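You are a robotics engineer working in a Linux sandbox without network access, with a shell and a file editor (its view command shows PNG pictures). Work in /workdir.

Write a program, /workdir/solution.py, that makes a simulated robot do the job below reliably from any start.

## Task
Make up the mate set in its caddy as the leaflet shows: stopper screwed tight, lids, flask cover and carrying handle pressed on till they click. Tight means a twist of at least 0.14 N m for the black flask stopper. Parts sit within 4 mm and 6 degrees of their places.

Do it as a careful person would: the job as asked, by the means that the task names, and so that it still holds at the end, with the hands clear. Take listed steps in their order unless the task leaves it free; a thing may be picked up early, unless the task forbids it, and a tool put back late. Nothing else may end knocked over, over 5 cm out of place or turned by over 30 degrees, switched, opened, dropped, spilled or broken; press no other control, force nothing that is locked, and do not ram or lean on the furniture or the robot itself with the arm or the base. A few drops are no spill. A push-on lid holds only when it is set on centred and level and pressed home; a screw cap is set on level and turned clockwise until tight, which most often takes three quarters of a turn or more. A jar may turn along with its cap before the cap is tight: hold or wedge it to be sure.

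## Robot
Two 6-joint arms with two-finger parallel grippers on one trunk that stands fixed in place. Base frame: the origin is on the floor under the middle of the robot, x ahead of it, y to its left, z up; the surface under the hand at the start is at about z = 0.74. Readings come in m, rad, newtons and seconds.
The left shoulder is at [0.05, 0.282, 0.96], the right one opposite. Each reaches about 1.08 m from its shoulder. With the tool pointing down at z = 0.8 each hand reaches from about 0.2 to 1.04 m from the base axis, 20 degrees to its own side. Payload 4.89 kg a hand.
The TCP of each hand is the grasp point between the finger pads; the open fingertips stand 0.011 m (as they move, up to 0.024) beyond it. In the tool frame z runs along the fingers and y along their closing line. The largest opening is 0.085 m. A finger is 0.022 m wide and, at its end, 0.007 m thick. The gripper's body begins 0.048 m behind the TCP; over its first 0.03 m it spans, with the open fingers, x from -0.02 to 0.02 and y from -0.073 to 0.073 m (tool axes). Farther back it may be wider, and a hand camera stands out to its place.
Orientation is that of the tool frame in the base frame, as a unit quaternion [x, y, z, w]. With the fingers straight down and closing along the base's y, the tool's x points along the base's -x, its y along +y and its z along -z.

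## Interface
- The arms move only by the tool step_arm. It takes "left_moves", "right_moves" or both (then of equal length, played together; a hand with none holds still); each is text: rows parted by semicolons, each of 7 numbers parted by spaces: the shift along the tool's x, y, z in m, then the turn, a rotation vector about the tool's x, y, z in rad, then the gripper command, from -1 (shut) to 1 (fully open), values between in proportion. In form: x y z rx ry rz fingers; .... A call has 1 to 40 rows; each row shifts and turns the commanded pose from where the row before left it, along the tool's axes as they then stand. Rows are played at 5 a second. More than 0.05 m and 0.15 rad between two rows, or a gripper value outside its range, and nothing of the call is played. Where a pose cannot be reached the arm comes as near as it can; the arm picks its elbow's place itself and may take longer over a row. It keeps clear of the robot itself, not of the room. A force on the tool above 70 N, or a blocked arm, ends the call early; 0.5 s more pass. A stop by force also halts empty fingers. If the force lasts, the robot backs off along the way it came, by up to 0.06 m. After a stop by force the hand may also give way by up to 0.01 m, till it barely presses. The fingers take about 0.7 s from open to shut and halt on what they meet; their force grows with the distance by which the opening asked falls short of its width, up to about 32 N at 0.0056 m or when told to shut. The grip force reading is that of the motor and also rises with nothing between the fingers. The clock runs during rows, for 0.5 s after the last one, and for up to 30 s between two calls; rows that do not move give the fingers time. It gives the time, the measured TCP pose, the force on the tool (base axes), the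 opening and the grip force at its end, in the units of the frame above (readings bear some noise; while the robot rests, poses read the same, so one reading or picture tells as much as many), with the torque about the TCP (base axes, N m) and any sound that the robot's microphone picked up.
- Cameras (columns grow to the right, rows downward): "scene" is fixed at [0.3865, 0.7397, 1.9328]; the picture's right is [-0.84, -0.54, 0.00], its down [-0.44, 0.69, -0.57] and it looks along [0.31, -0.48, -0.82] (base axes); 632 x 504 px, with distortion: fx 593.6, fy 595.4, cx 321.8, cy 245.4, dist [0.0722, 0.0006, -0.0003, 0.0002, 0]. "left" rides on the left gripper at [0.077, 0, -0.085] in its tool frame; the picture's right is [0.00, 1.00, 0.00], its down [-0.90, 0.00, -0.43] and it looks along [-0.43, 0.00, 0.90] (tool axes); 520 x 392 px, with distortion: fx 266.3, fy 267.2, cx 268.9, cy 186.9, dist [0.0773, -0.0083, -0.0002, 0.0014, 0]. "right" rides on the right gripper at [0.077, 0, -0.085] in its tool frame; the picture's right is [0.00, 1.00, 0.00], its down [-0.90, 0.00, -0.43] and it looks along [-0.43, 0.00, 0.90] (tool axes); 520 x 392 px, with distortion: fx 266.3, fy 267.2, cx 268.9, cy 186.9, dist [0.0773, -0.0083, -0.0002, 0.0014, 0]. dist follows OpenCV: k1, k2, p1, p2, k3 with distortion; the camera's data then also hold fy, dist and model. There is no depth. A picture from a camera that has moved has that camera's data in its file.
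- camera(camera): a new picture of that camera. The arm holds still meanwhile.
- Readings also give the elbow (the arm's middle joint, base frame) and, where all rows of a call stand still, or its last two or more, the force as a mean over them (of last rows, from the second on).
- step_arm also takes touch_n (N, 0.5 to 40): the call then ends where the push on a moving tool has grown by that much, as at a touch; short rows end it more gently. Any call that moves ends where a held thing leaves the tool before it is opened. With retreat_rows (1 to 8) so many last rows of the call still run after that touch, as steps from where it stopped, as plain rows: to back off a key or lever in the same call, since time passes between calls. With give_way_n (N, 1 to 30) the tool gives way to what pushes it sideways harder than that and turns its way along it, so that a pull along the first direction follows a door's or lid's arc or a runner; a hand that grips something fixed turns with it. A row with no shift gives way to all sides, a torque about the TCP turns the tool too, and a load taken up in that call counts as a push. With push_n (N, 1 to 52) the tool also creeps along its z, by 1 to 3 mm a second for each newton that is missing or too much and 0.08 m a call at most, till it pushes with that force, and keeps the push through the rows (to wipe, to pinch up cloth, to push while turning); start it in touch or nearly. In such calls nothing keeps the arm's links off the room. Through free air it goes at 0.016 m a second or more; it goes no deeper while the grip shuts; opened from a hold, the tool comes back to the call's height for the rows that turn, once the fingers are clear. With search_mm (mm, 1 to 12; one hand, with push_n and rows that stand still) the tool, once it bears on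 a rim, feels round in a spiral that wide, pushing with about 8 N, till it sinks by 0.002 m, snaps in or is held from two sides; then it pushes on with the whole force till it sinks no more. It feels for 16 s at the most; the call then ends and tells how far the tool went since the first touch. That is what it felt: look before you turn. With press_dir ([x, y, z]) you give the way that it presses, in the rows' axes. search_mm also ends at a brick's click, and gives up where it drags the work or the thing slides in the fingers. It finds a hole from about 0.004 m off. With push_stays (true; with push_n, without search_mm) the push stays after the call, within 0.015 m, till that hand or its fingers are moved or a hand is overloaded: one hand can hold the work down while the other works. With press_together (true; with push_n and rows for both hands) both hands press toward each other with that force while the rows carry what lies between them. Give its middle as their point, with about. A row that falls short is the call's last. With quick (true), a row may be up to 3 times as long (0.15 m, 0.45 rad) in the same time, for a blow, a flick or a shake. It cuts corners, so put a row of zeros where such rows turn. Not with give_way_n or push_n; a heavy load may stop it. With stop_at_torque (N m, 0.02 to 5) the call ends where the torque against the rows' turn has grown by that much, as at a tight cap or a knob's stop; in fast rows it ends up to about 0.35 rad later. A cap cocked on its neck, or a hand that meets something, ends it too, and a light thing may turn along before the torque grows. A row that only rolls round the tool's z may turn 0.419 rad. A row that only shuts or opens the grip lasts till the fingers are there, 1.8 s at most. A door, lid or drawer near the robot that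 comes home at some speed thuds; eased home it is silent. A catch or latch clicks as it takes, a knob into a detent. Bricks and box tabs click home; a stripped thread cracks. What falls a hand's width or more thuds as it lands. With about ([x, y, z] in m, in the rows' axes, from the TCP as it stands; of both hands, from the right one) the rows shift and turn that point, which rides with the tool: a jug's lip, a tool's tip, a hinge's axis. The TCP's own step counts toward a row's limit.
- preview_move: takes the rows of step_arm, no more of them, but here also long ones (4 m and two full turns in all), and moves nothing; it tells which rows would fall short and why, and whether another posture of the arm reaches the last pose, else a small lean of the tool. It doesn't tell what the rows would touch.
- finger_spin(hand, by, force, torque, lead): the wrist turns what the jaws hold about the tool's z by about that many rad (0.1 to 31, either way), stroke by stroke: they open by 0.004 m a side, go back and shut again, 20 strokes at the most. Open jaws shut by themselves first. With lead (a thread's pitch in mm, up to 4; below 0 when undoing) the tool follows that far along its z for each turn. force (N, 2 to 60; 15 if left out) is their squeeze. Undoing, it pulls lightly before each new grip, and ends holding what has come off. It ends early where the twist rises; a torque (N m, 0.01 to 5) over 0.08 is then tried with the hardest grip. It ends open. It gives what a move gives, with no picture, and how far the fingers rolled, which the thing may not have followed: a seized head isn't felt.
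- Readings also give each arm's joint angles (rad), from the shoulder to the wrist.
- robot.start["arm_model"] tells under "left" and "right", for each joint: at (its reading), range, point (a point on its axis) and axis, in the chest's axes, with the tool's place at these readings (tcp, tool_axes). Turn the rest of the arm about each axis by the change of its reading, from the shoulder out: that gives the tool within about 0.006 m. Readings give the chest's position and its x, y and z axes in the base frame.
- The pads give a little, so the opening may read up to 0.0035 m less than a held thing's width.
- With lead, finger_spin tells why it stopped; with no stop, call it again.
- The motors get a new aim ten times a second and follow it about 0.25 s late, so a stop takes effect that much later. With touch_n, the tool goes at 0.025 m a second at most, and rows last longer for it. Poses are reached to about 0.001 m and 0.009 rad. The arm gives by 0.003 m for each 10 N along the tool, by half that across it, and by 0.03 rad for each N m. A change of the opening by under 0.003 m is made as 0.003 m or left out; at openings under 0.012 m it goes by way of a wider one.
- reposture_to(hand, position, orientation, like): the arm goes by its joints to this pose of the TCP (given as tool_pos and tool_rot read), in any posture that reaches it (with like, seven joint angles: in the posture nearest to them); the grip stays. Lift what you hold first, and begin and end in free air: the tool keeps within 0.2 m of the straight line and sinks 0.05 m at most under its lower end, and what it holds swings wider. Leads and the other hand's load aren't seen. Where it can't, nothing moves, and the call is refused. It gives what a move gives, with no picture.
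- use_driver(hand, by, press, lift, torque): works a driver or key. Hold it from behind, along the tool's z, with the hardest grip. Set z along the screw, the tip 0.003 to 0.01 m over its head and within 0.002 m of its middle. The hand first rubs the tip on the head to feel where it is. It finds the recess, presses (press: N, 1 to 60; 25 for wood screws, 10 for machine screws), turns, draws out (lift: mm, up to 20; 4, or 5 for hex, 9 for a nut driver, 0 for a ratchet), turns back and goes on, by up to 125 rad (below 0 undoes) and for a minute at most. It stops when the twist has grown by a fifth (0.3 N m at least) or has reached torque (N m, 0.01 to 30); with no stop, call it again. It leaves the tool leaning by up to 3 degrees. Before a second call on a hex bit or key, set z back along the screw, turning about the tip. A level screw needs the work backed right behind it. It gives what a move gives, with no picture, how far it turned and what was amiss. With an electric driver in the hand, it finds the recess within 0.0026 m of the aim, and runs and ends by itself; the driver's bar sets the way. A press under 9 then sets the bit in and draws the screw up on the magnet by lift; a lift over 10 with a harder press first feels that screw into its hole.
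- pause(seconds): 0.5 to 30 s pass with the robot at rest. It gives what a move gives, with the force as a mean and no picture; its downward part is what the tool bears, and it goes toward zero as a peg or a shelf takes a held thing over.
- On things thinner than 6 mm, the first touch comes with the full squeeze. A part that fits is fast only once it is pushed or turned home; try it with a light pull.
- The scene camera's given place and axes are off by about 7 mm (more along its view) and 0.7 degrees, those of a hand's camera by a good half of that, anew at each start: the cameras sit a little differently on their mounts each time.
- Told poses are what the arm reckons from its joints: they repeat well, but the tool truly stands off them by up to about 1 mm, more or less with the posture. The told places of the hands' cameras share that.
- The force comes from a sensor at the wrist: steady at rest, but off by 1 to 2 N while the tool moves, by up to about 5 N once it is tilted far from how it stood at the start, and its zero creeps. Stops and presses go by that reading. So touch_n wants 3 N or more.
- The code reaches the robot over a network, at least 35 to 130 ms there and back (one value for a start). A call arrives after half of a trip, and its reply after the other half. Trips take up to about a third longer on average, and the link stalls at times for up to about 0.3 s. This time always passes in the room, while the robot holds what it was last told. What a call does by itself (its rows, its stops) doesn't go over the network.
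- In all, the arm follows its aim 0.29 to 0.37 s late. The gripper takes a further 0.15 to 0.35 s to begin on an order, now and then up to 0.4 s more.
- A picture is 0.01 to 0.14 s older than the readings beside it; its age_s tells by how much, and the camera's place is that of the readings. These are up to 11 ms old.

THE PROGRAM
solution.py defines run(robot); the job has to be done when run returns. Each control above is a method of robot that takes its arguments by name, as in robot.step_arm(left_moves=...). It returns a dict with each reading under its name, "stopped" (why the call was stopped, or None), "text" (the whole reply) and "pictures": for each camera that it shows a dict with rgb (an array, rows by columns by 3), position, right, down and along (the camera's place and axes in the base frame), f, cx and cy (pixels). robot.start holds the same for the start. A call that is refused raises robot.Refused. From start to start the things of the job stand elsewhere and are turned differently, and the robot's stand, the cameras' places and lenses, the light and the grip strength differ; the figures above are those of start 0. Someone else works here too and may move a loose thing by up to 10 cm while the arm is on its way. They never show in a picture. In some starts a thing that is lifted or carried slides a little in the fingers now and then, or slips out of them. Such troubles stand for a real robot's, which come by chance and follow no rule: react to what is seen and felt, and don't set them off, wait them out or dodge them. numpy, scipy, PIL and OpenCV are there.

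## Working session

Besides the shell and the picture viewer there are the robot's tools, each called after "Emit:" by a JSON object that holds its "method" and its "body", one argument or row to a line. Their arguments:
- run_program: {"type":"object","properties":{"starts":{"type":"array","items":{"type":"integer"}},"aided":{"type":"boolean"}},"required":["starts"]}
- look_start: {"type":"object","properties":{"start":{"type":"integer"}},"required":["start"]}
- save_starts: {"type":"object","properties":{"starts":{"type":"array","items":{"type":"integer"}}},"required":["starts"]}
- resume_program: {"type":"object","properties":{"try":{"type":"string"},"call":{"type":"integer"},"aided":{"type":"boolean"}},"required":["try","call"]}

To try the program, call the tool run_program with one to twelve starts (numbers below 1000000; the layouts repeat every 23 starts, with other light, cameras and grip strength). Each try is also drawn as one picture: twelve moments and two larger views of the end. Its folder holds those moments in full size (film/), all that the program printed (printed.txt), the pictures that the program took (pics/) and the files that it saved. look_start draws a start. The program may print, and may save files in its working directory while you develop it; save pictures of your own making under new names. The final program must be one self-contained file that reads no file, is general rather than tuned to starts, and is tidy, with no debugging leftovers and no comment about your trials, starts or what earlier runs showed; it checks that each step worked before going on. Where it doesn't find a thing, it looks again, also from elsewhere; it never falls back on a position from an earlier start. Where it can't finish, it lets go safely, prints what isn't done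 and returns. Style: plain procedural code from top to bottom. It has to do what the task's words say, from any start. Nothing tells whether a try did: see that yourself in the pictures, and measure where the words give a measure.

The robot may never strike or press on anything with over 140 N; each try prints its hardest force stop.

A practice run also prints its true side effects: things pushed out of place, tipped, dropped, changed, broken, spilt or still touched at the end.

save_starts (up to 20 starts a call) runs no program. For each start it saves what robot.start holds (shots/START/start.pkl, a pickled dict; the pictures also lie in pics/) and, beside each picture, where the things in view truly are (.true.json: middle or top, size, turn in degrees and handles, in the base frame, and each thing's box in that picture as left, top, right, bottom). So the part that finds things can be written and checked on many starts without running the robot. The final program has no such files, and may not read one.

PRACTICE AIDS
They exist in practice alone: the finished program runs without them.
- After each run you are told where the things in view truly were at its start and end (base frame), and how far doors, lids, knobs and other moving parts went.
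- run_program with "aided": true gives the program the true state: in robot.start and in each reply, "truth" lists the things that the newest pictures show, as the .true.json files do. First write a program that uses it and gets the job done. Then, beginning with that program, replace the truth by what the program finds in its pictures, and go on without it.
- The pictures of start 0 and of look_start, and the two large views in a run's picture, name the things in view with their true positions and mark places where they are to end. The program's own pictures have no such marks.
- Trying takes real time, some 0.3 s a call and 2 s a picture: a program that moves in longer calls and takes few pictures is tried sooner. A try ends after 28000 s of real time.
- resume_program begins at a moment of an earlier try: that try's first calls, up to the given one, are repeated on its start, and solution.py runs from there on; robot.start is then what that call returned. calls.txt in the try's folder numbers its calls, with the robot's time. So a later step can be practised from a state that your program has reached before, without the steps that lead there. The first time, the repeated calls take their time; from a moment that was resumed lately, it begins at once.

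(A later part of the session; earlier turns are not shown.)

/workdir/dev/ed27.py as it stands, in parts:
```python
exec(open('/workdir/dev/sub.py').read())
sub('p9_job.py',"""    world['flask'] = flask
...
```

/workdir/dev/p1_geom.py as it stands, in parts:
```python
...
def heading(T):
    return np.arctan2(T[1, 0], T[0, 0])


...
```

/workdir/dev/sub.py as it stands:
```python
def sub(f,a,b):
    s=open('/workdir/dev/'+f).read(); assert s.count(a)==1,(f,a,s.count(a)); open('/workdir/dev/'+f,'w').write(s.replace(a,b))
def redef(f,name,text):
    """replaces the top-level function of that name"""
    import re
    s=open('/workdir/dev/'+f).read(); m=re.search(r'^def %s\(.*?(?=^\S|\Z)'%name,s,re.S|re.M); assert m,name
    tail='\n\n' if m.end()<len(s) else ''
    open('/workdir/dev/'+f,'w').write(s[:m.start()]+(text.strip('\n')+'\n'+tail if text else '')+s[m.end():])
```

```bash
cd /workdir; sed -n 1654,2138p solution.py
```

```text
# ---------------------------------------------------------------- handling

PECKS = [(0, 0), (0, 1), (0, -1), (1.3, 0), (-1.3, 0), (1.4, 1.8), (-1.4, -1.8), (1.4, -1.8), (-1.4, 1.8), (2.8, 0), (-2.8, 0),
         (0, 3), (0, -3)]


def let_go(robot, hand, opening):
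    """Opens the fingers and draws them back."""
    arm = arms[hand]
    if arm['held']:
        world[arm['held']], arm['held'] = arm['at'] @ arm['hold'], None
    set_fingers(robot, hand, opening)
    glide(robot, hand, arm['at'] @ pose(-Z * STANDOFF), 0.02)


def feel_ground(robot, hand, width):
    """Feels for the ground with the open fingers, and stands so that they will just clear it when shut to that width."""
    arm = arms[hand]
    start, advance = arm['at'], fingertip(width) - fingertip(arm['width'])
    touched = glide(robot, hand, start @ pose(Z * (advance + 0.006)), 0.002, touch_n=4)
    glide(robot, hand, arm['at'] @ pose(-Z * (advance + 0.0006)) if touched else start)


def close_on(robot, hand, name, tool, width, opening):
    """Comes to a grip (a tool pose in the thing's axes), looking on the way, and shuts the fingers there."""
    arm = arms[hand]
    set_fingers(robot, hand, opening)
    travel(robot, hand, world[name] @ tool @ pose(-Z * STANDOFF))
    views = [look(robot, hand)]
    expect(name, views)
    glide(robot, hand, world[name] @ tool @ pose(-Z * (STANDOFF - 0.01)))
    if not glide(robot, hand, world[name] @ tool, touch_n=6) and confirm(name, views + [look(robot, hand)]):
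        tips = apply(arm['at'], gripper_balls(width)[gripper_balls(width)[:, 3] == 0, :3])
        if name in RACKS and (tips[:, 2] - ground(tips)).min() < 0.005:
            feel_ground(robot, hand, width)
        set_fingers(robot, hand, 0)
        if abs(arm['width'] - width) < (0.0015 if name in DIVIDERS else 0.004):
            return
    let_go(robot, hand, opening)
    raise Trouble('the fingers did not get hold of the %s' % name)


def take(robot, plan):
    """Grips a thing as planned and lifts it."""
    hand, name = plan['hand'], plan['name']
    arm = arms[hand]
    park(robot, other(hand))
    failed_grips.append((name, plan['grip']))
    close_on(robot, hand, name, plan['take'], plan['width'], plan['opening'])
    off = difference(world.pop(name) @ plan['take'], arm['at'])
    arm.update(held=name, hold=inverse(plan['grip'] @ nudge(off * [1, 0, 1, 0, 1, 0])), span=plan['width'])
    glide(robot, hand, pose(Z * LIFT) @ arm['at'], 0.02)
    confirm_load(hand, [look(robot, hand)])
    failed_grips.pop()
    lost.pop(name, None)


def stance_at(hand, goal):
    """The twin of the goal at which the held thing is best left, and the opening with which to leave it; or None."""
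    arm = arms[hand]
    _, room, tool, opening = best_stance(hand, arm['held'], goal, inverse(arm['hold']), arm['span'])
    return (tool @ arm['hold'], opening) if room > -0.001 else None


def above(hand, seat):
    """How high the held thing stands over its seat."""
    return (arms[hand]['at'] @ arms[hand]['hold'])[2, 3] - seat[2, 3]


def review_load(robot, hand):
    """Looks whether the held thing has moved in the fingers; a doubtful look changes nothing."""
    with contextlib.suppress(Trouble):
        confirm_load(hand, [look(robot, hand)])


def put_aside(robot, hand, goals=()):
    """Sets the held thing down on the table: at one of the goals, at another resting place, or else just as it hangs."""
    arm, name = arms[hand], arms[hand]['held']
    park(robot, other(hand))
    now = arm['at'] @ arm['hold']
    for goal in [*goals, *resting_poses(name, now), *free_poses(name, pose(axes=now[:3, :3]), now[:3, 3], 6)]:
        goal, opening = stance_at(hand, goal) or (None, None)
        if opening and route(hand, arm['at'], pose(Z * 0.03) @ goal @ inverse(arm['hold'])):
            break
    else:
        raise Trouble('there is no place to set the %s down' % name)
    travel(robot, hand, pose(Z * 0.03) @ goal @ inverse(arm['hold']))
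    review_load(robot, hand)
    glide(robot, hand, pose(Z * 0.025) @ goal @ inverse(arm['hold']))
    glide(robot, hand, pose(-Z * 0.008) @ goal @ inverse(arm['hold']), 0.003, touch_n=5)
    let_go(robot, hand, opening)
    world[name] = pose(-Z * headroom(name, goal).min()) @ goal
    if not confirm(name, [look(robot, hand)]):
        inspect(robot, name)


def rake(robot, name):
    """Shoves a thing with the shut fingertips to where it has more room; tells whether there was a way to do that."""
    way, hand, start = plan_raking(name) or (None, None, None)
    if not hand:
        return False
    arm, before = arms[hand], apply(world[name], MODELS[name]['centre'])
    park(robot, other(hand))
    set_fingers(robot, hand, 0)
    travel(robot, hand, start @ pose(-Z * STANDOFF))
    confirm(name, [look(robot, hand)])
    shift = apply(world[name], MODELS[name]['centre']) - before
    glide(robot, hand, pose(way * (way @ shift)) @ start, touch_n=4)
    glide(robot, hand, pose(way * RAKE) @ arm['at'], 0.002, touch_n=15)
    glide(robot, hand, pose(-way * 0.003) @ arm['at'] @ pose(-Z * STANDOFF), 0.01)
    world[name], lost[name] = pose(way * RAKE) @ world[name], before + way * RAKE
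    failed_grips.clear()
    return True


def vantage(hand, hover, seat, host):
    """A tool pose near hover from which the camera sees most of the host round the seat, past the load."""
    shifts = [compass(a) * out + Z * up for up in (0, 0.03, 0.07) for out in (0.035, 0.06) for a in circle(8)]
    tools = np.array([pose(shift) @ hover for shift in shifts if seat[0, 3] + shift[0] > table_edge() + 0.045])
    gaps, merits = clearance(hand, tools, arms[hand]['width'], load_of(hand)), []
    for T, gap in zip(tools, gaps):
        view = taken_from(arms[hand]['view'], T)
        points = edge_marks(view, MODELS[host], world[host], {**world, **view['loads']})[0]
        near = np.exp(-0.5 * (np.linalg.norm(points - seat[:3, 3], axis=1) / 0.06) ** 2)
        merits.append((near / np.linalg.norm(points - camera_of(view)[:3, 3], axis=1)).sum() * np.clip(gap / 0.012, -1, 1))
    return tools[np.argmax(merits)]


def press(robot, hand, force, rows=5):
    down = (arms[hand]['at'][:3, :3].T @ -Z).tolist()
    play(robot, hand, [np.zeros(6)] * rows, push_n=force, press_dir=down)


def feel_in(robot, hand, seat):
    """Lowers the held part onto its seat and pecks round where it meets a rim.

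    If it does not go in, or meets nothing where its seat should be, it is raised again.
    """
    arm, name = arms[hand], arms[hand]['held']
    entry, caught = np.array(STEPS[name][2:4]) * MM
    height = entry + 0.003
    for x, y in PECKS:
        aim = seat @ pose([x * MM, y * MM, 0]) @ inverse(arm['hold'])
        glide(robot, hand, pose(Z * (height + 0.003)) @ aim)
        glide(robot, hand, pose(-Z * 0.005) @ aim, 0.003, touch_n=5)
        if above(hand, seat) > caught and x == y == 0:
            review_load(robot, hand)
        height = above(hand, seat)
        if height < -0.004:
            break
        if height < caught:
            return
    glide(robot, hand, pose(Z * (entry + 0.02 - height)) @ arm['at'], 0.02)
    raise Trouble('the %s does not go in' % name)


def line_up(robot, hand, seat, watched):
    """Carries the held part over its seat, looks at both, and returns the seat as it truly stands.

    If watched, the other hand does the looking. It also does where the hand cannot see the foot of its load.
    """
    arm, name = arms[hand], arms[hand]['held']
    host, entry = STEPS[name][0], STEPS[name][2] * MM
    local, hover = inverse(world[host]) @ seat, pose(Z * (entry + 0.02)) @ seat @ inverse(arm['hold'])
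    watched = watched or name == 'handle' or angle(hover[:3, 2], -Z) > 1.2
    park(robot, other(hand))
    travel(robot, hand, hover if watched else vantage(hand, hover, seat, host))
    if watched:
        rim = apply(world[host], MODELS[host]['edges'][::2, :3])
        rim = rim[np.linalg.norm(rim - apply(seat, Z * entry), axis=1) < 0.06]
        views = look_round(robot, other(hand), np.vstack([apply(arm['at'], load_of(hand)), rim]), world)
    else:
        views = [look(robot, hand)]
    confirm_load(hand, views)
    if host != 'caddy':
        confirm('caddy', views)
    expect(host, views)
    seat = world[host] @ local
    park(robot, other(hand))
    travel(robot, hand, pose(Z * (entry + 0.02)) @ seat @ inverse(arm['hold']))
    if not watched:
        glide(robot, hand, pose(Z * (entry + 0.012)) @ seat @ inverse(arm['hold']))
        confirm_load(hand, [look(robot, hand)])
    return seat


def insert(robot, hand, watched):
    """Feels the held part in, presses it home, lets go and looks again."""
    arm, name = arms[hand], arms[hand]['held']
    host, at, _, _, _, forces = STEPS[name]
    seat, opening = stance_at(hand, seat_of(name)) or (None, None)
    if seat is None:
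        raise Trouble('the %s cannot be put in as it is held' % name)
    seat = line_up(robot, hand, seat, watched)
    arm['clicked'] = False
    feel_in(robot, hand, seat)
    for force in forces:
        if not arm['clicked']:
            press(robot, hand, force)
    if arm['clicked'] if name in CLICKING else name in SNUG and abs(above(hand, seat)) < 0.0022:
        done.add(name)
    let_go(robot, hand, opening)
    world[name], packed[name] = seat, (host, pose(np.array(at) * MM))
    if name != 'stopper':
        check_seated(name, look(robot, hand))


def true_up(robot, top, vessel):
    """Where a vessel stands off the middle of its cell, lifts it a little by its top part and sets it there."""
    for _ in range(2):
        shift = (seat_of(vessel) - world[top])[:3, 3] * [1, 1, 0]
        plan = np.linalg.norm(shift) > 0.0022 and plan_move(top, world[top], [world[top]], 30)
        if not plan:
            return
        hand = plan['hand']
        park(robot, other(hand))
        close_on(robot, hand, top, plan['take'], plan['width'], plan['opening'])
        goal = pose(shift) @ world[top] @ plan['take']
        glide(robot, hand, pose(Z * 0.004) @ arms[hand]['at'], 0.002)
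        glide(robot, hand, pose(Z * 0.004) @ goal, 0.002)
        glide(robot, hand, goal, 0.002, touch_n=6)
        let_go(robot, hand, plan['opening'])
        world[top] = pose(shift) @ world[top]
        check_seated(top, look(robot, hand))


def press_from_above(robot, name):
    """Presses a part with the tips of the shut fingers, till it clicks or is level with its seat."""
    top = facing(Z * (MODELS[name]['hull'][:, 2].max() + 0.012 + fingertip(0)), 0)
    stances = {hand: best_stance(hand, name, levelled(name, world[name]), top, 0) for hand in HANDS}
    hand = max(HANDS, key=lambda hand: stances[hand][0])
    arm, (_, room, tool, _) = arms[hand], stances[hand]
    if room < 0.002:
        raise Trouble('there is no way to press on the %s' % name)
    park(robot, other(hand))
    set_fingers(robot, hand, 0)
    travel(robot, hand, pose(Z * 0.03) @ tool)
    arm['clicked'] = False
    glide(robot, hand, pose(-Z * 0.02) @ tool, 0.005, touch_n=5)
    press(robot, hand, 32, 10)
    height = arm['at'][2, 3] - tool[2, 3] + 0.012
    if arm['clicked'] or name in SNUG and height < 0.003:
        done.add(name)
    glide(robot, hand, pose(Z * STANDOFF) @ arm['at'], 0.02)
    set_fingers(robot, hand, WIDEST)
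    check_seated(name, look(robot, hand))
    if name not in done:
        raise Trouble('the %s does not go home' % name)


def turn_stopper(robot, hand, top, span):
    """Turns the stopper in strokes of that span from the pose top, till it is snug, and then on in small steps.

    From stroke to stroke the hand yields to what pushes it sideways, and so finds the stopper's axis.
    """
    arm, snug = arms[hand], False
    for _ in range(int(20 / span) + 3):
        set_fingers(robot, hand, 0)
        if abs(arm['width'] - 0.04) > 0.004:
            raise Trouble('the fingers did not get hold of the stopper')
        if snug:
            for _ in range(12):
                play(robot, hand, [np.r_[0, 0, 0, 0, 0, 0.07]] + [np.zeros(6)] * 2)
                if arm['twist'] > 2.5 * TIGHT:
                    break
            if arm['twist'] > 1.5 * TIGHT:
                return
        rolls = [] if snug else [np.r_[0, 0, 0, 0, 0, span / 30]] * 30
        snug = bool(rolls and play(robot, hand, rolls, push_n=5, stop_at_torque=TIGHT)['stopped']) or arm['twist'] > TIGHT
        top = pose(arm['force'] * [0.2 * MM, 0.2 * MM, 0]) @ top
        set_fingers(robot, hand, 0.056)
        play(robot, hand, steps_along(sweep(hand, arm['at'], top, 0.047)))
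    raise Trouble('the stopper does not get tight')


def screw_tight(robot):
    """One hand holds the flask while the other screws the stopper in."""
    helper, tool, stroke = plan_screwing()
    worker, flask = other(helper), world['flask']
    park(robot, worker)
    close_on(robot, helper, 'flask', inverse(flask) @ tool, 0.0552, 0.075)
    across = arms[helper]['at'][:3, 1]
    move_in_mind('flask', pose(across * (across @ (world['flask'] - flask)[:3, 3])) @ flask)
    try:
        set_fingers(robot, worker, 0.056)
        travel(robot, worker, stroke[0] @ pose(-Z * STANDOFF))
        views = [look(robot, worker)]
        seen = next((name for name in ('flask', 'stopper') if confirm(name, views)), 'flask')
        top = pose((world[seen] - flask)[:3, 3] * [1, 1, 0]) @ stroke[0]
        glide(robot, worker, top @ pose(-Z * 0.03))
        if glide(robot, worker, top, touch_n=6):
            raise Trouble('the fingers met something at the stopper')
        turn_stopper(robot, worker, top, (len(stroke) - 1) * np.pi / 12)
        packed['stopper'] = ('flask', pose(Z * 0.129))
        world['stopper'] = world['flask'] @ packed['stopper'][1]
    finally:
        let_go(robot, worker, 0.056)
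        park(robot, worker)
        let_go(robot, helper, 0.075)


# ---------------------------------------------------------------- the job

TIGHT = 0.14
CLICKING = (*CAPS, 'handle')
SNUG = (*DIVIDERS, *POURERS)
TOPS = {'mate': 'mate', 'red lid': 'red tin', 'green lid': 'green tin', 'cover': 'flask'}
STEPS = {   # part: what it goes on and where; heights over that at which it enters and is surely in (mm); steepest grip; pushes
    'divider 1': ('caddy', (-68, 0, 8), 38, 30, 30, [14]),
    'divider 2': ('caddy', (0, 0, 8), 38, 30, 30, [14]),
    'divider 3': ('caddy', (68, 0, 8), 38, 30, 30, [14]),
    'green tin': ('caddy', (-34, 0, 8), 66, 6, 60, [6]),
    'red tin': ('caddy', (34, 0, 8), 66, 6, 60, [6]),
    'mate': ('caddy', (102, 0, 8), 66, 6, 60, [6]),
    'flask': ('caddy', (-102, 0, 8), 66, 6, 60, [6]),
    'stopper': ('flask', (0, 0, 134.5), 8, 3, 30, []),
    'pourer 1': ('green tin', (0, 0, 69), 7, 4, 20, [18]),
    'pourer 2': ('red tin', (0, 0, 69), 7, 4, 20, [18]),
    'red lid': ('red tin', (0, 0, 64.5), 31, 6, 20, [12, 18, 24]),
    'green lid': ('green tin', (0, 0, 64.5), 31, 6, 20, [12, 18, 24]),
    'cover': ('flask', (0, 0, 126), 31, 6, 20, [12, 18, 24]),
    'straw': ('caddy', (-68, -50, 6), 50, 15, 40, [5]),
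    'brush': ('caddy', (68, -50, 6), 50, 15, 40, [5]),
    'handle': ('caddy', (0, 0, 18), 28, 20, 20, [12, 18, 24])}


def holder(name):
    return next((hand for hand in HANDS if arms[hand]['held'] == name), None)


def seat_of(name):
    return world[STEPS[name][0]] @ pose(np.array(STEPS[name][1]) * MM)


def seated(name):
    """Whether a part rests at its seat, as far as can be seen."""
    if name not in world:
        return False
    shift = apply(world[name], MODELS[name]['centre']) - apply(seat_of(name), MODELS[name]['centre'])
    aside, over = (0.015, 0.0045) if name == 'stopper' else (0.009 if name in SLENDER else 0.0055, 0.008)
    return np.hypot(*shift[:2]) < aside and -0.008 < shift[2] < over and angle(world[name][:3, 2], Z) < 0.2


def check_seated(name, view):
    confirm('caddy', [view])
    if not confirm(name, [view]) or not seated(name):
        if name not in done:
            del packed[name]
        raise Trouble('the %s does not sit in its place' % name)


def undone():
    return [name for name in ('caddy', *STEPS) if name not in done]


def fetch(robot, name, mishaps):
    """Takes a part so that it can be put in; if need be, first clears a neighbour away, shoves it or changes its attitude."""
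    been = []
    for _ in range(7):
        world[name] = levelled(name, world[name])
        tilted = angle(world[name][:3, 2], Z) > (0.1 if name in RACKS else 0.001)
        if tilted or name in lost or name not in RACKS and (mishaps or name == 'stopper'):
            inspect(robot, name)
        been.append(world[name])
        plan = plan_fetch(name, been) or plan_clearing(name, functools.partial(plan_fetch, been=been))
        awkward = name in lost and sum(known == name for known, _ in failed_grips) > 2
        if (awkward or not plan) and rake(robot, name):
            continue
        if not plan:
            failed_grips.clear()
            break
        take(robot, plan)
        if 'direct' in plan:
            return
        put_aside(robot, plan['hand'], [plan['goal'], pose(Z * 0.004) @ plan['goal']])
    raise Trouble('there is no way to grip the %s' % name)


def make_room(robot):
    """While the caddy is still empty, brings in what would be out of reach behind it later."""
    for name in boxed_in():
        plan = plan_aside(name) or plan_clearing(name, plan_aside)
        if plan:
            take(robot, plan)
            put_aside(robot, plan['hand'], [plan['goal']])


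def place_caddy(robot, mishaps):
    """Sets the caddy where both hands can work on it."""
    if not holder('caddy'):
        fetch(robot, 'caddy', mishaps)
    put_aside(robot, holder('caddy'))


def pack(robot, name, mishaps):
    """Puts one part in its place and makes it fast.

    One that will not go home is set on anew; but never a stopper that sits in the neck, for it would lift the flask.
    """
    if holder(name) and (mishaps % 2 == 0 and name not in RACKS or not stance_at(holder(name), seat_of(name))):
        put_aside(robot, holder(name))
    if not packed and not holder(name):
        make_room(robot)
    if name == 'stopper' and mishaps and seated(name):
        packed.pop(name, None)
        inspect(robot, name)
    if not seated(name) or name in packed and mishaps in (2, 4):
        packed.pop(name, None)
        if not holder(name):
            fetch(robot, name, mishaps)
        insert(robot, holder(name), mishaps % 2 == 1 or mishaps in (2, 4) and name in RACKS)
    packed.setdefault(name, (STEPS[name][0], pose(np.array(STEPS[name][1]) * MM)))
    if name == 'stopper':
        screw_tight(robot)
    elif name in CLICKING + SNUG and name not in done:
        press_from_above(robot, name)
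    done.add(name)
    if name in TOPS:
        true_up(robot, name, TOPS[name])


def recover(robot, number):
    """After a mishap: feels whether the loads are still there, and looks at the whole table again."""
    for hand in HANDS:
        name, arms[hand]['held'] = arms[hand]['held'], None
        if name:
            set_fingers(robot, hand, 0)
            arms[hand]['held'] = name if arms[hand]['width'] > 0.003 else None
            lost[name] = apply(arms[hand]['at'] @ arms[hand]['hold'], MODELS[name]['centre'])
        glide(robot, hand, raised(hand, arms[hand]['at'], min(arms[hand]['at'][2, 3] + 0.05, 1.1)), 0.02)
    look_again(robot, number)


def work(robot):
    """Takes the steps in their order. After a mishap it looks round and tries again; at the end it looks round once more."""
    mishaps, shaken, checked = collections.Counter(), False, False
    while True:
        name = (undone() + ['set'])[0]
        if name == 'set' and checked:
            return
        try:
            if shaken or name == 'set':
                recover(robot, mishaps[name] // 2 + (name in missing() and mishaps[name] == 0))
                shaken, checked = False, name == 'set'
                continue
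            for hand in HANDS:
                if arms[hand]['held'] not in (None, name):
                    put_aside(robot, hand)
            if name in missing():
                inspect(robot, name)
            if name == 'caddy':
                place_caddy(robot, mishaps[name])
            else:
                pack(robot, name, mishaps[name])
            done.add(name)
            wary.clear()
        except (Trouble, robot.Refused) as trouble:
            mishaps[name], shaken = mishaps[name] + 1, True
            if mishaps[name] > 8:
                raise Trouble(trouble)


def run(robot):
    for hand, side in zip(HANDS, BOTH):
        arms[hand] = dict(side=side, base=np.array(robot.start['chest position']) + [0.06, 0.42 * side, 0], grip=1.0,
                          offset=np.zeros(3), held=None, hold=None, clicked=False, camera=CAMERA, white=np.full(3, 160.0))
    note_readings(robot.start, HANDS)
    learn_room(robot)
    finish(robot)


def finish(robot):
    try:
        work(robot)
    except Trouble as trouble:
        print('Stopped: %s.' % trouble)
    for hand in HANDS:
        with contextlib.suppress(Trouble, robot.Refused):
            if arms[hand]['held']:
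                put_aside(robot, hand)
        with contextlib.suppress(Trouble, robot.Refused):
            if arms[hand]['held'] and glide(robot, hand, pose(-Z * 0.35) @ arms[hand]['at'], 0.004, touch_n=5):
                let_go(robot, hand, WIDEST)
            park(robot, hand)
    print('Not done: %s.' % ', '.join(undone()) if undone() else 'The set is made up.')
```

```bash
cd /workdir/dev; sed -n 70,82p p1_geom.py; grep -ln "heading(" *.py | head -30; cat build.py; head -20 devtail.py
```

```text
    if np.linalg.norm(across) < 1e-9:
        across = np.cross(a, X if abs(a[0]) < 0.9 else Y)
    return turn(unit(across) * angle(a, b))


def heading(T):
    return np.arctan2(T[1, 0], T[0, 0])


def flat(x, y, z, yaw):
    return pose([x, y, z]) @ turn(Z * yaw)


devtail.py
p1_geom.py
refine.py
x11.py
x26.py
x29.py
x30.py
x46.py
x54.py
x77.py
x79.py
x85.py
x87.py
# build.py dev [resume_state [entry_file]] | final
import sys,glob,re
src=''.join(open(f).read() for f in sorted(glob.glob('/workdir/dev/p[0-9]*_*.py')))
if sys.argv[1]=='final':
    src=''.join(l for l in src.splitlines(True) if not l.rstrip().endswith('# DEV'))
else:
    src+=open('/workdir/dev/devtail.py').read()+'\nRESUME = %r\nENTRY = finish\n'%(sys.argv[2] if len(sys.argv)>2 else None)
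    if len(sys.argv)>3: src+=open(sys.argv[3]).read()
compile(src,'solution.py','exec')
open('/workdir/solution.py','w').write(src); print(len(src.splitlines()),'lines')


# ================================================================ DEV
import pickle, sys, time, traceback, copy, os
np.set_printoptions(precision=1, suppress=True, linewidth=200)
DROPS = {}
DEV = dict(calls=0, file=None, t=0, pics=0, robot=None, truth=None)


def log(*a):
    text = ' '.join('%.1f' % v if isinstance(v, float) else str(v) for v in a)
    if DEV['file']:
        DEV['file'].write(text + '\n'); DEV['file'].flush()
    else:
        print(text)


def dev_state():
    return dict(world=dict(world), packed=dict(packed), arms={h: {k: v for k, v in a.items() if k != 'view'} for h, a in arms.items()},
                extra={k: copy.deepcopy(globals()[k]) for k in globals().get('DEV_EXTRA', ())}, calls=DEV['calls'])
```

```bash
cd /workdir/dev; python - <<'EOF'
exec(open('/workdir/dev/sub.py').read())
sub('p1_geom.py','''def heading(T):
    return np.arctan2(T[1, 0], T[0, 0])


''','')
sub('devtail.py','''def log(*a):''','''def heading(T):
    return np.arctan2(T[1, 0], T[0, 0])


def log(*a):''')
EOF
python build.py final; python /tmp/unused.py; cp p*.py devtail.py ../backup/; cp ../solution.py ../backup/final_1.py
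```

```text
2134 lines
unused function run
undefined []
max line 143
```

Emit:
{"method": "run_program", "body": {
  "starts": [230,233,236,239,242,245,248,251]
}}

```text
start 230: the program ran to its end; ended at 1358 s after 610 calls; force stops 0; side effects: none; picture: runs/039_start230/film.png
truly, at the start (base frame, m): mate caddy middle [0.843, 0.033, 0.768], turned 157.0 degrees; caddy divider middle [0.83, 0.28, 0.784], turned 0.0 degrees; caddy divider middle [0.875, 0.28, 0.784], turned 0.0 degrees; caddy divider middle [0.92, 0.28, 0.784], turned 0.0 degrees; slim blue flask middle [0.855, 0.43, 0.822], turned -90.0 degrees; small wooden mate middle [0.705, 0.307, 0.791], turned -102.0 degrees; steel mate straw middle [0.93, 0.375, 0.826], turned -90.0 degrees; straw brush middle [0.93, 0.435, 0.813], turned -90.0 degrees; green yerba tin middle [1.004, -0.126, 0.783], turned 135.0 degrees; white pourer middle [1.001, -0.292, 0.761], turned 1.0 degrees; red sugar tin middle [0.895, -0.296, 0.789], turned 83.0 degrees; white pourer middle [0.819, -0.299, 0.764], turned -70.0 degrees; black flask stopper middle [0.863, 0.356, 0.765], turned -65.0 degrees; steel flask cover middle [0.675, 0.482, 0.766], turned 125.0 degrees; green tin lid middle [0.664, -0.148, 0.764], turned 5.0 degrees; red tin lid middle [0.68, -0.315, 0.769], turned -91.0 degrees
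truly, at the end (base frame, m): mate caddy middle [0.752, 0.042, 0.768], turned 90.0 degrees; caddy divider middle [0.741, -0.026, 0.781], turned -90.0 degrees; caddy divider middle [0.743, 0.111, 0.781], turned -90.0 degrees; slim blue flask middle [0.741, -0.059, 0.819], turned -117.0 degrees; small wooden mate middle [0.742, 0.144, 0.788], turned -176.0 degrees; steel mate straw middle [0.791, -0.025, 0.821], turned -78.0 degrees; straw brush middle [0.793, 0.11, 0.808], turned -89.0 degrees; green tin lid middle [0.743, 0.007, 0.831], turned -7.0 degrees; red tin lid middle [0.744, 0.078, 0.831], turned -7.0 degrees; carrying handle middle [0.742, 0.042, 0.864], turned 90.0 degrees
The set is made up.

start 233: the program ran to its end; ended at 1103 s after 520 calls; force stops 0; side effects: none; picture: runs/039_start233/film.png
truly, at the start (base frame, m): mate caddy middle [0.849, 0.025, 0.768], turned 178.0 degrees; caddy divider middle [0.826, 0.176, 0.784], turned 8.0 degrees; caddy divider middle [0.871, 0.182, 0.784], turned 8.0 degrees; caddy divider middle [0.916, 0.188, 0.784], turned 8.0 degrees; slim blue flask middle [0.827, 0.341, 0.822], turned -168.0 degrees; small wooden mate middle [0.743, 0.162, 0.791], turned -82.0 degrees; steel mate straw middle [0.912, 0.284, 0.826], turned -82.0 degrees; straw brush middle [0.904, 0.343, 0.813], turned -82.0 degrees; green yerba tin middle [0.871, -0.302, 0.789], turned 83.0 degrees; white pourer middle [0.996, -0.185, 0.753], turned 137.0 degrees; red sugar tin middle [0.91, -0.39, 0.789], turned -90.0 degrees; white pourer middle [1.005, -0.36, 0.76], turned 145.0 degrees; black flask stopper middle [0.746, 0.265, 0.765], turned 87.0 degrees; steel flask cover middle [0.725, 0.374, 0.769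], turned 97.0 degrees; green tin lid middle [0.672, -0.236, 0.764], turned -173.0 degrees; red tin lid middle [0.653, -0.393, 0.765], turned -110.0 degrees
truly, at the end (base frame, m): mate caddy middle [0.752, -0.054, 0.768], turned 73.0 degrees; caddy divider middle [0.723, -0.116, 0.781], turned -107.0 degrees; caddy divider middle [0.741, -0.051, 0.781], turned -106.0 degrees; caddy divider middle [0.761, 0.014, 0.781], turned -106.0 degrees; slim blue flask middle [0.713, -0.15, 0.819], turned 151.0 degrees; small wooden mate middle [0.77, 0.046, 0.788], turned -162.0 degrees; steel mate straw middle [0.77, -0.129, 0.821], turned 14.0 degrees; straw brush middle [0.808, 0.001, 0.808], turned -93.0 degrees; green yerba tin middle [0.732, -0.083, 0.786], turned 157.0 degrees; red sugar tin middle [0.752, -0.017, 0.786], turned 38.0 degrees; steel flask cover middle [0.713, -0.15, 0.894], turned 129.0 degrees; green tin lid middle [0.732, -0.083, 0.831], turned -52.0 degrees; red tin lid middle [0.752, -0.017, 0.831], turned -81.0 degrees; carrying handle middle [0.741, -0.051, 0.864], turned 73.0 degrees
The set is made up.

start 236: the program ran to its end; ended at 1725 s after 562 calls; force stops 0; side effects: mate stopper on the floor; picture: runs/039_start236/film.png
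truly, at the start (base frame, m): mate caddy middle [0.774, -0.161, 0.768], turned 9.0 degrees; caddy divider middle [0.829, 0.187, 0.784], turned -1.0 degrees; caddy divider middle [0.874, 0.186, 0.784], turned -1.0 degrees; caddy divider middle [0.919, 0.185, 0.784], turned -1.0 degrees; slim blue flask middle [0.785, 0.365, 0.822], turned 168.0 degrees; small wooden mate middle [0.736, 0.168, 0.791], turned 49.0 degrees; steel mate straw middle [0.931, 0.28, 0.826], turned -91.0 degrees; straw brush middle [0.932, 0.34, 0.813], turned -91.0 degrees; green yerba tin middle [1.02, -0.339, 0.783], turned -86.0 degrees; white pourer middle [0.863, -0.303, 0.764], turned 93.0 degrees; red sugar tin middle [0.997, -0.175, 0.778], turned 152.0 degrees; white pourer middle [0.825, -0.39, 0.764], turned -90.0 degrees; black flask stopper middle [0.915, 0.435, 0.754], turned 77.0 degrees; steel flask cover middle [0.673, 0.34, 0.769], turned -166.0 degrees; green tin lid middle [0.695, -0.299, 0.769], turned -92.0 degrees; red tin lid middle [0.695, -0.39, 0.769], turned -101.0 degrees
truly, at the end (base frame, m): mate caddy middle [0.751, -0.042, 0.768], turned 73.0 degrees; caddy divider middle [0.721, -0.104, 0.781], turned -107.0 degrees; caddy divider middle [0.742, -0.038, 0.781], turned -107.0 degrees; caddy divider middle [0.761, 0.027, 0.781], turned -107.0 degrees; slim blue flask middle [0.711, -0.135, 0.819], turned 123.0 degrees; small wooden mate middle [0.77, 0.058, 0.788], turned -38.0 degrees; straw brush middle [0.932, 0.34, 0.814], turned -91.0 degrees; green yerba tin middle [0.733, -0.071, 0.786], turned -164.0 degrees; white pourer middle [0.863, -0.303, 0.764], turned 93.0 degrees; red sugar tin middle [0.752, -0.005, 0.786], turned 6.0 degrees;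 white pourer middle [0.825, -0.39, 0.764], turned -90.0 degrees; black flask stopper middle [0.257, 0.037, 0.02], turned -113.0 degrees; steel flask cover middle [0.673, 0.34, 0.769], turned -166.0 degrees; green tin lid middle [0.695, -0.299, 0.769], turned -92.0 degrees; red tin lid middle [0.695, -0.39, 0.769], turned -101.0 degrees; carrying handle middle [0.83, -0.47, 0.858], turned 0.0 degrees
Stopped: there is no way to grip the stopper.
Not done: stopper, pourer 1, pourer 2, red lid, green lid, cover, straw, brush, handle.

start 239: the program ran to its end; ended at 1142 s after 522 calls; force stops 0; side effects: none; picture: runs/039_start239/film.png
truly, at the start (base frame, m): mate caddy middle [0.799, -0.062, 0.768], turned -7.0 degrees; caddy divider middle [0.823, 0.183, 0.784], turned 2.0 degrees; caddy divider middle [0.868, 0.185, 0.784], turned 2.0 degrees; caddy divider middle [0.913, 0.186, 0.784], turned 2.0 degrees; slim blue flask middle [0.851, 0.368, 0.822], turned -36.0 degrees; small wooden mate middle [0.704, 0.159, 0.791], turned -134.0 degrees; steel mate straw middle [0.92, 0.282, 0.826], turned -88.0 degrees; straw brush middle [0.918, 0.342, 0.813], turned -88.0 degrees; green yerba tin middle [0.895, -0.276, 0.789], turned 85.0 degrees; white pourer middle [0.894, -0.354, 0.764], turned -90.0 degrees; red sugar tin middle [0.976, -0.39, 0.789], turned -37.0 degrees; white pourer middle [0.999, -0.244, 0.759], turned -125.0 degrees; black flask stopper middle [0.966, 0.23, 0.754], turned -179.0 degrees; steel flask cover middle [0.747, 0.397, 0.767], turned 54.0 degrees; green tin lid middle [0.659, -0.278, 0.767], turned -65.0 degrees; red tin lid middle [0.719, -0.386, 0.769], turned 48.0 degrees
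truly, at the end (base frame, m): mate caddy middle [0.752, -0.05, 0.768], turned 73.0 degrees; caddy divider middle [0.723, -0.112, 0.781], turned -107.0 degrees; caddy divider middle [0.743, -0.047, 0.781], turned -107.0 degrees; caddy divider middle [0.762, 0.019, 0.781], turned -107.0 degrees; slim blue flask middle [0.714, -0.144, 0.819], turned -77.0 degrees; small wooden mate middle [0.772, 0.052, 0.788], turned 138.0 degrees; steel mate straw middle [0.77, -0.127, 0.821], turned -15.0 degrees; straw brush middle [0.81, 0.004, 0.808], turned -98.0 degrees; green yerba tin middle [0.734, -0.079, 0.786], turned 160.0 degrees; red sugar tin middle [0.753, -0.013, 0.786], turned 173.0 degrees; steel flask cover middle [0.714, -0.144, 0.894], turned 86.0 degrees; green tin lid middle [0.734, -0.079, 0.831], turned -10.0 degrees; red tin lid middle [0.753, -0.013, 0.831], turned 124.0 degrees; carrying handle middle [0.742, -0.047, 0.864], turned 73.0 degrees
The set is made up.

start 242: the program ran to its end; ended at 1365 s after 603 calls; force stops 0; side effects: none; picture: runs/039_start242/film.png
truly, at the start (base frame, m): mate caddy middle [0.84, 0.091, 0.768], turned -146.0 degrees; caddy divider middle [0.855, 0.334, 0.784], turned 1.0 degrees; caddy divider middle [0.9, 0.335, 0.784], turned 1.0 degrees; caddy divider middle [0.945, 0.336, 0.784], turned 1.0 degrees; slim blue flask middle [0.879, 0.516, 0.822], turned -22.0 degrees; small wooden mate middle [0.746, 0.357, 0.791], turned -49.0 degrees; steel mate straw middle [0.952, 0.432, 0.826], turned -89.0 degrees; straw brush middle [0.951, 0.492, 0.813], turned -89.0 degrees; green yerba tin middle [0.922, -0.123, 0.789], turned 51.0 degrees; white pourer middle [0.756, -0.107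, 0.764], turned -61.0 degrees; red sugar tin middle [0.982, -0.254, 0.789], turned 119.0 degrees; white pourer middle [0.825, -0.24, 0.764], turned -90.0 degrees; black flask stopper middle [0.674, 0.518, 0.758], turned -55.0 degrees; steel flask cover middle [0.789, 0.495, 0.771], turned -155.0 degrees; green tin lid middle [0.655, -0.117, 0.765], turned -49.0 degrees; red tin lid middle [0.661, -0.241, 0.767], turned 112.0 degrees
truly, at the end (base frame, m): mate caddy middle [0.72, 0.082, 0.768], turned 99.0 degrees; caddy divider middle [0.721, 0.013, 0.781], turned -81.0 degrees; caddy divider middle [0.71, 0.08, 0.781], turned -81.0 degrees; caddy divider middle [0.699, 0.148, 0.781], turned -81.0 degrees; slim blue flask middle [0.726, -0.022, 0.819], turned -56.0 degrees; small wooden mate middle [0.694, 0.182, 0.788], turned -126.0 degrees; steel mate straw middle [0.77, 0.021, 0.821], turned 149.0 degrees; straw brush middle [0.749, 0.156, 0.808], turned 137.0 degrees; red sugar tin middle [0.706, 0.114, 0.786], turned 90.0 degrees; steel flask cover middle [0.726, -0.022, 0.894], turned 166.0 degrees; green tin lid middle [0.716, 0.047, 0.831], turned -95.0 degrees; red tin lid middle [0.706, 0.114, 0.831], turned 64.0 degrees; carrying handle middle [0.71, 0.08, 0.864], turned 99.0 degrees
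The set is made up.

start 245: the program ran to its end; ended at 1075 s after 490 calls; force stops 0; side effects: none; picture: runs/039_start245/film.png
truly, at the start (base frame, m): mate caddy middle [0.857, -0.086, 0.768], turned 6.0 degrees; caddy divider middle [0.815, 0.185, 0.784], turned 2.0 degrees; caddy divider middle [0.86, 0.186, 0.784], turned 2.0 degrees; caddy divider middle [0.905, 0.188, 0.784], turned 2.0 degrees; slim blue flask middle [0.802, 0.324, 0.822], turned -8.0 degrees; small wooden mate middle [0.72, 0.165, 0.791], turned 56.0 degrees; steel mate straw middle [0.911, 0.283, 0.826], turned -88.0 degrees; straw brush middle [0.909, 0.343, 0.813], turned -88.0 degrees; green yerba tin middle [1.01, -0.313, 0.784], turned -131.0 degrees; white pourer middle [0.874, -0.253, 0.764], turned 140.0 degrees; red sugar tin middle [0.956, -0.413, 0.789], turned 178.0 degrees; white pourer middle [0.846, -0.38, 0.764], turned 140.0 degrees; black flask stopper middle [0.731, 0.294, 0.765], turned 28.0 degrees; steel flask cover middle [0.693, 0.391, 0.768], turned -19.0 degrees; green tin lid middle [0.745, -0.232, 0.765], turned -137.0 degrees; red tin lid middle [0.7, -0.359, 0.769], turned 21.0 degrees
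truly, at the end (base frame, m): mate caddy middle [0.722, -0.042, 0.768], turned 73.0 degrees; caddy divider middle [0.692, -0.104, 0.781], turned -107.0 degrees; caddy divider middle [0.712, -0.039, 0.781], turned -107.0 degrees; caddy divider middle [0.732, 0.026, 0.781], turned -107.0 degrees; slim blue flask middle [0.68, -0.137, 0.819], turned -50.0 degrees; small wooden mate middle [0.741, 0.058, 0.788], turned -28.0 degrees; steel mate straw middle [0.74, -0.119, 0.821], turned -84.0 degrees; straw brush middle [0.779, 0.012, 0.808], turned -93.0 degrees; green yerba tin middle [0.704, -0.07, 0.786], turned 141.0 degrees; red sugar tin middle [0.721, -0.006, 0.786], turned -47.0 degrees; steel flask cover middle [0.68, -0.137, 0.894], turned -142.0 degrees; green tin lid middle [0.704, -0.07, 0.831], turned -5.0 degrees; red tin lid middle [0.721, -0.006, 0.831], turned 70.0 degrees; carrying handle middle [0.712, -0.039, 0.864], turned 73.0 degrees
The set is made up.

start 248: the program ran to its end; ended at 1133 s after 513 calls; force stops 0; side effects: none; picture: runs/039_start248/film.png
truly, at the start (base frame, m): mate caddy middle [0.822, 0.06, 0.768], turned 161.0 degrees; caddy divider middle [0.821, 0.287, 0.784], turned -3.0 degrees; caddy divider middle [0.866, 0.284, 0.784], turned -3.0 degrees; caddy divider middle [0.911, 0.282, 0.784], turned -3.0 degrees; slim blue flask middle [0.793, 0.373, 0.822], turned 82.0 degrees; small wooden mate middle [0.736, 0.289, 0.791], turned -93.0 degrees; steel mate straw middle [0.926, 0.376, 0.826], turned -93.0 degrees; straw brush middle [0.93, 0.436, 0.813], turned -93.0 degrees; green yerba tin middle [0.853, -0.162, 0.789], turned 156.0 degrees; white pourer middle [1.005, -0.122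, 0.753], turned 12.0 degrees; red sugar tin middle [1.018, -0.274, 0.783], turned -64.0 degrees; white pourer middle [0.82, -0.313, 0.764], turned 52.0 degrees; black flask stopper middle [0.877, 0.365, 0.765], turned -65.0 degrees; steel flask cover middle [0.756, 0.472, 0.771], turned 70.0 degrees; green tin lid middle [0.663, -0.181, 0.768], turned 92.0 degrees; red tin lid middle [0.675, -0.311, 0.769], turned 96.0 degrees
truly, at the end (base frame, m): mate caddy middle [0.75, 0.019, 0.768], turned 90.0 degrees; caddy divider middle [0.739, -0.049, 0.781], turned -90.0 degrees; caddy divider middle [0.74, 0.019, 0.781], turned -90.0 degrees; caddy divider middle [0.74, 0.087, 0.781], turned -90.0 degrees; slim blue flask middle [0.739, -0.083, 0.819], turned 41.0 degrees; small wooden mate middle [0.739, 0.122, 0.788], turned 174.0 degrees; steel mate straw middle [0.791, -0.049, 0.821], turned -77.0 degrees; straw brush middle [0.791, 0.088, 0.808], turned -95.0 degrees; green yerba tin middle [0.74, -0.015, 0.786], turned -130.0 degrees; red sugar tin middle [0.741, 0.055, 0.786], turned 14.0 degrees; steel flask cover middle [0.739, -0.083, 0.894], turned 15.0 degrees; green tin lid middle [0.74, -0.015, 0.831], turned 41.0 degrees; red tin lid middle [0.741, 0.055, 0.831], turned 82.0 degrees; carrying handle middle [0.74, 0.019, 0.864], turned 90.0 degrees
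The set is made up.

start 251: the program ran to its end; ended at 1212 s after 561 calls; force stops 0; side effects: none; picture: runs/039_start251/film.png
truly, at the start (base frame, m): mate caddy middle [0.82, 0.075, 0.768], turned 35.0 degrees; caddy divider middle [0.83, 0.28, 0.784], turned 0.0 degrees; caddy divider middle [0.875, 0.28, 0.784], turned 0.0 degrees; caddy divider middle [0.92, 0.28, 0.784], turned 0.0 degrees; slim blue flask middle [0.821, 0.568, 0.767], turned -178.0 degrees; small wooden mate middle [0.745, 0.277, 0.791], turned -90.0 degrees; steel mate straw middle [0.93, 0.375, 0.826], turned -90.0 degrees; straw brush middle [0.93, 0.435, 0.814], turned -90.0 degrees; green yerba tin middle [0.91, -0.195, 0.789], turned -90.0 degrees; white pourer middle [0.816, -0.137, 0.76], turned 64.0 degrees; red sugar tin middle [1.012, -0.208, 0.784], turned -76.0 degrees; white pourer middle [0.918, -0.288, 0.764], turned -166.0 degrees; black flask stopper middle [0.643, 0.412, 0.76], turned 86.0 degrees; steel flask cover middle [0.934, 0.499, 0.767], turned 1.0 degrees; green tin lid middle [0.681, -0.145, 0.765], turned 136.0 degrees; red tin lid middle [0.723, -0.278, 0.769], turned 153.0 degrees
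truly, at the end (base frame, m): mate caddy middle [0.751, 0.052, 0.768], turned 98.0 degrees; caddy divider middle [0.75, -0.017, 0.781], turned -82.0 degrees; caddy divider middle [0.742, 0.05, 0.781], turned -82.0 degrees; caddy divider middle [0.731, 0.117, 0.781], turned -82.0 degrees; slim blue flask middle [0.753, -0.051, 0.819], turned 100.0 degrees; small wooden mate middle [0.726, 0.151, 0.788], turned -159.0 degrees; straw brush middle [0.781, 0.124, 0.808], turned -86.0 degrees; red sugar tin middle [0.737, 0.083, 0.786], turned 46.0 degrees; steel flask cover middle [0.753, -0.051, 0.894], turned 60.0 degrees; green tin lid middle [0.746, 0.016, 0.831], turned 166.0 degrees; red tin lid middle [0.737, 0.083, 0.831], turned -143.0 degrees; carrying handle middle [0.741, 0.05, 0.864], turned 98.0 degrees
The set is made up.
```

View /workdir/runs/039_start236/film.png

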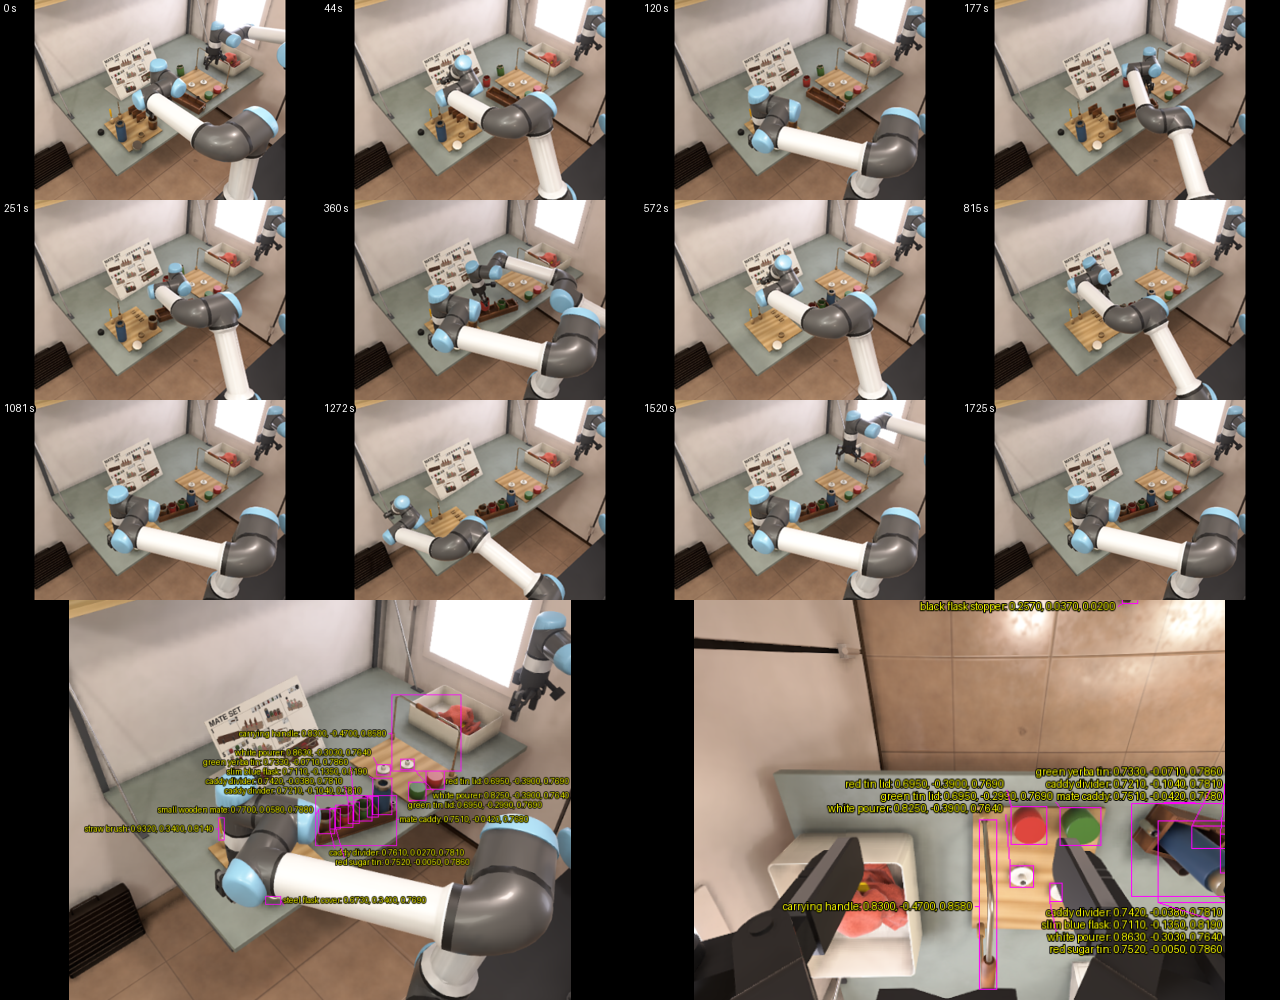

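```bash
cd /workdir; ls runs/039_start236 runs/039_start236/pics | head -30; wc runs/039_start236/calls.txt; head -5 runs/039_start236/calls.txt | cut -c1-300; grep -nE "thud|left the tool|heard" runs/039_start236/calls.txt | cut -c1-250 | head -30
```

```text
runs/039_start236:
calls.txt
film
film.png
pics
printed.txt
solution.py

runs/039_start236/pics:
000_left.json
000_left.png
000_right.json
000_right.png
000_scene.json
000_scene.png
006_left.json
006_left.png
009_left.json
009_left.png
012_left.json
012_left.png
015_left.json
015_left.png
017_left.json
017_left.png
020_left.json
020_left.png
023_left.json
023_left.png
027_right.json
  562  2248 11430 runs/039_start236/calls.txt
1 1.6 s step_arm
2 3.2 s step_arm
3 6.8 s step_arm
4 10.0 s step_arm
5 10.1 s camera
```

```bash
cd /workdir/runs/039_start236; awk '$2>560 && $2<900' calls.txt | awk '{printf "%s:%s:%s ", $1,$2,substr($4,1,4)} END{print ""}'; ls pics/*.png | awk -F/ '{print $2}' | tr '\n' ' '; cat pics/006_left.json
```

```text
241:566.0:step 242:566.1:came 243:572.3:step 244:572.4:came 245:576.8:step 246:581.0:step 247:581.1:came 248:583.9:step 249:584.0:came 250:589.0:step 251:589.1:came 252:596.3:step 253:596.4:came 254:600.4:step 255:600.5:came 256:608.2:step 257:608.3:came 258:614.6:step 259:614.7:came 260:639.6:step 261:640.8:step 262:646.5:step 263:646.5:came 264:649.6:step 265:649.8:came 266:653.0:step 267:653.2:came 268:684.6:step 269:685.6:step 270:690.0:step 271:690.1:came 272:693.4:step 273:693.5:came 274:697.7:step 275:697.8:came 276:702.5:step 277:702.6:came 278:707.0:step 279:707.1:came 280:710.1:step 281:710.2:came 282:715.7:step 283:715.8:came 284:721.2:step 285:724.2:step 286:724.3:came 287:727.6:step 288:727.7:came 289:732.1:step 290:732.2:came 291:736.4:step 292:736.5:came 293:739.7:step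 294:739.8:came 295:745.3:step 296:745.4:came 297:770.0:step 298:771.2:step 299:775.8:step 300:775.9:came 301:781.4:step 302:781.5:came 303:789.9:step 304:790.0:came 305:799.4:step 306:802.7:step 307:802.9:came 308:809.7:step 309:809.8:came 310:814.5:step 311:814.7:came 312:846.0:step 313:847.0:step 314:853.0:step 315:853.1:came 316:856.4:step 317:856.5:came 318:861.0:step 319:861.1:came 320:865.5:step 321:865.6:came 322:870.3:step 323:870.4:came 324:873.4:step 325:873.5:came 326:878.9:step 327:879.0:came 328:884.4:step 329:887.4:step 330:887.5:came 331:890.8:step 332:890.9:came 333:895.4:step 334:895.5:came 335:899.9:step 
000_left.png 000_right.png 000_scene.png 006_left.png 009_left.png 012_left.png 015_left.png 017_left.png 020_left.png 023_left.png 027_right.png 029_right.png 032_right.png 035_right.png 037_right.png 040_right.png 043_right.png 049_left.png 052_left.png 056_left.png 058_left.png 064_left.png 068_left.png 072_left.png 075_left.png 078_left.png 081_left.png 088_left.png 092_left.png 095_left.png 098_left.png 101_left.png 104_left.png 107_left.png 114_left.png 118_left.png 121_left.png 124_left.png 127_left.png 130_left.png 137_left.png 141_right.png 144_right.png 146_right.png 150_right.png 153_right.png 156_right.png 158_right.png 162_right.png 168_right.png 172_right.png 175_right.png 178_right.png 182_right.png 185_right.png 191_right.png 196_left.png 199_left.png 202_left.png 204_left.png 208_left.png 214_left.png 217_left.png 220_left.png 223_left.png 226_left.png 230_left.png 233_left.png 235_left.png 238_left.png 245_left.png 248_left.png 250_left.png 252_left.png 256_left.png 259_left.png 262_left.png 269_left.png 271_left.png 273_left.png 275_left.png 277_left.png 279_left.png 282_left.png 285_right.png 287_right.png 289_right.png 291_right.png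 293_right.png 296_right.png 298_right.png 303_left.png 305_left.png 307_left.png 312_left.png 314_left.png 316_left.png 318_left.png 320_left.png 322_left.png 324_left.png 328_right.png 330_right.png 332_right.png 334_right.png 336_right.png 338_right.png 343_left.png 345_left.png 347_left.png 350_left.png 352_left.png 355_left.png 359_left.png 361_left.png 364_left.png 366_left.png 368_left.png 370_left.png 372_left.png 375_right.png 377_right.png 379_right.png 381_right.png 383_right.png 386_right.png 390_right.png 393_right.png 395_right.png 400_left.png 404_left.png 406_left.png 408_left.png 410_left.png 412_left.png 414_left.png 416_left.png 420_right.png 422_right.png 424_right.png 426_right.png 428_right.png 430_right.png 432_right.png 437_left.png 439_left.png 441_left.png 445_right.png 447_right.png 450_right.png 454_left.png 458_left.png 460_left.png 462_left.png 464_left.png 466_left.png 468_left.png 471_left.png 474_right.png 476_right.png 478_right.png 480_right.png 482_right.png 484_right.png 486_right.png 491_left.png 493_left.png 495_left.png 499_left.png 501_left.png 503_left.png 505_left.png 507_left.png 509_left.png 512_left.png 515_right.png 517_right.png 519_right.png 521_right.png 523_right.png 525_right.png 529_left.png 531_left.png 533_left.png 538_left.png 540_left.png 542_left.png 544_left.png 546_left.png 548_left.png 550_left.png 553_right.png 555_right.png 557_right.png 559_right.png 561_right.png 563_right.png 568_right.png 571_right.png 573_right.png 577_left.png 581_left.png 583_left.png 585_left.png 587_left.png 590_left.png 592_left.png 594_left.png 597_right.png 599_right.png 601_right.png 603_right.png 605_right.png 607_right.png 609_right.png 613_left.png 616_left.png 618_left.png {"position": [0.6434, 0.3904, 1.1739], "right": [-0.0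, 1.0, -0.0004], "down": [0.9025, 0.0002, 0.4307], "along": [0.4307, -0.0004, -0.9025], "f": 266.3, "cx": 268.9, "cy": 186.9, "fy": 267.2, "dist": [0.0773, -0.0083, -0.0002, 0.0014, 0], "model": "radial", "age_s": 0.108}
```

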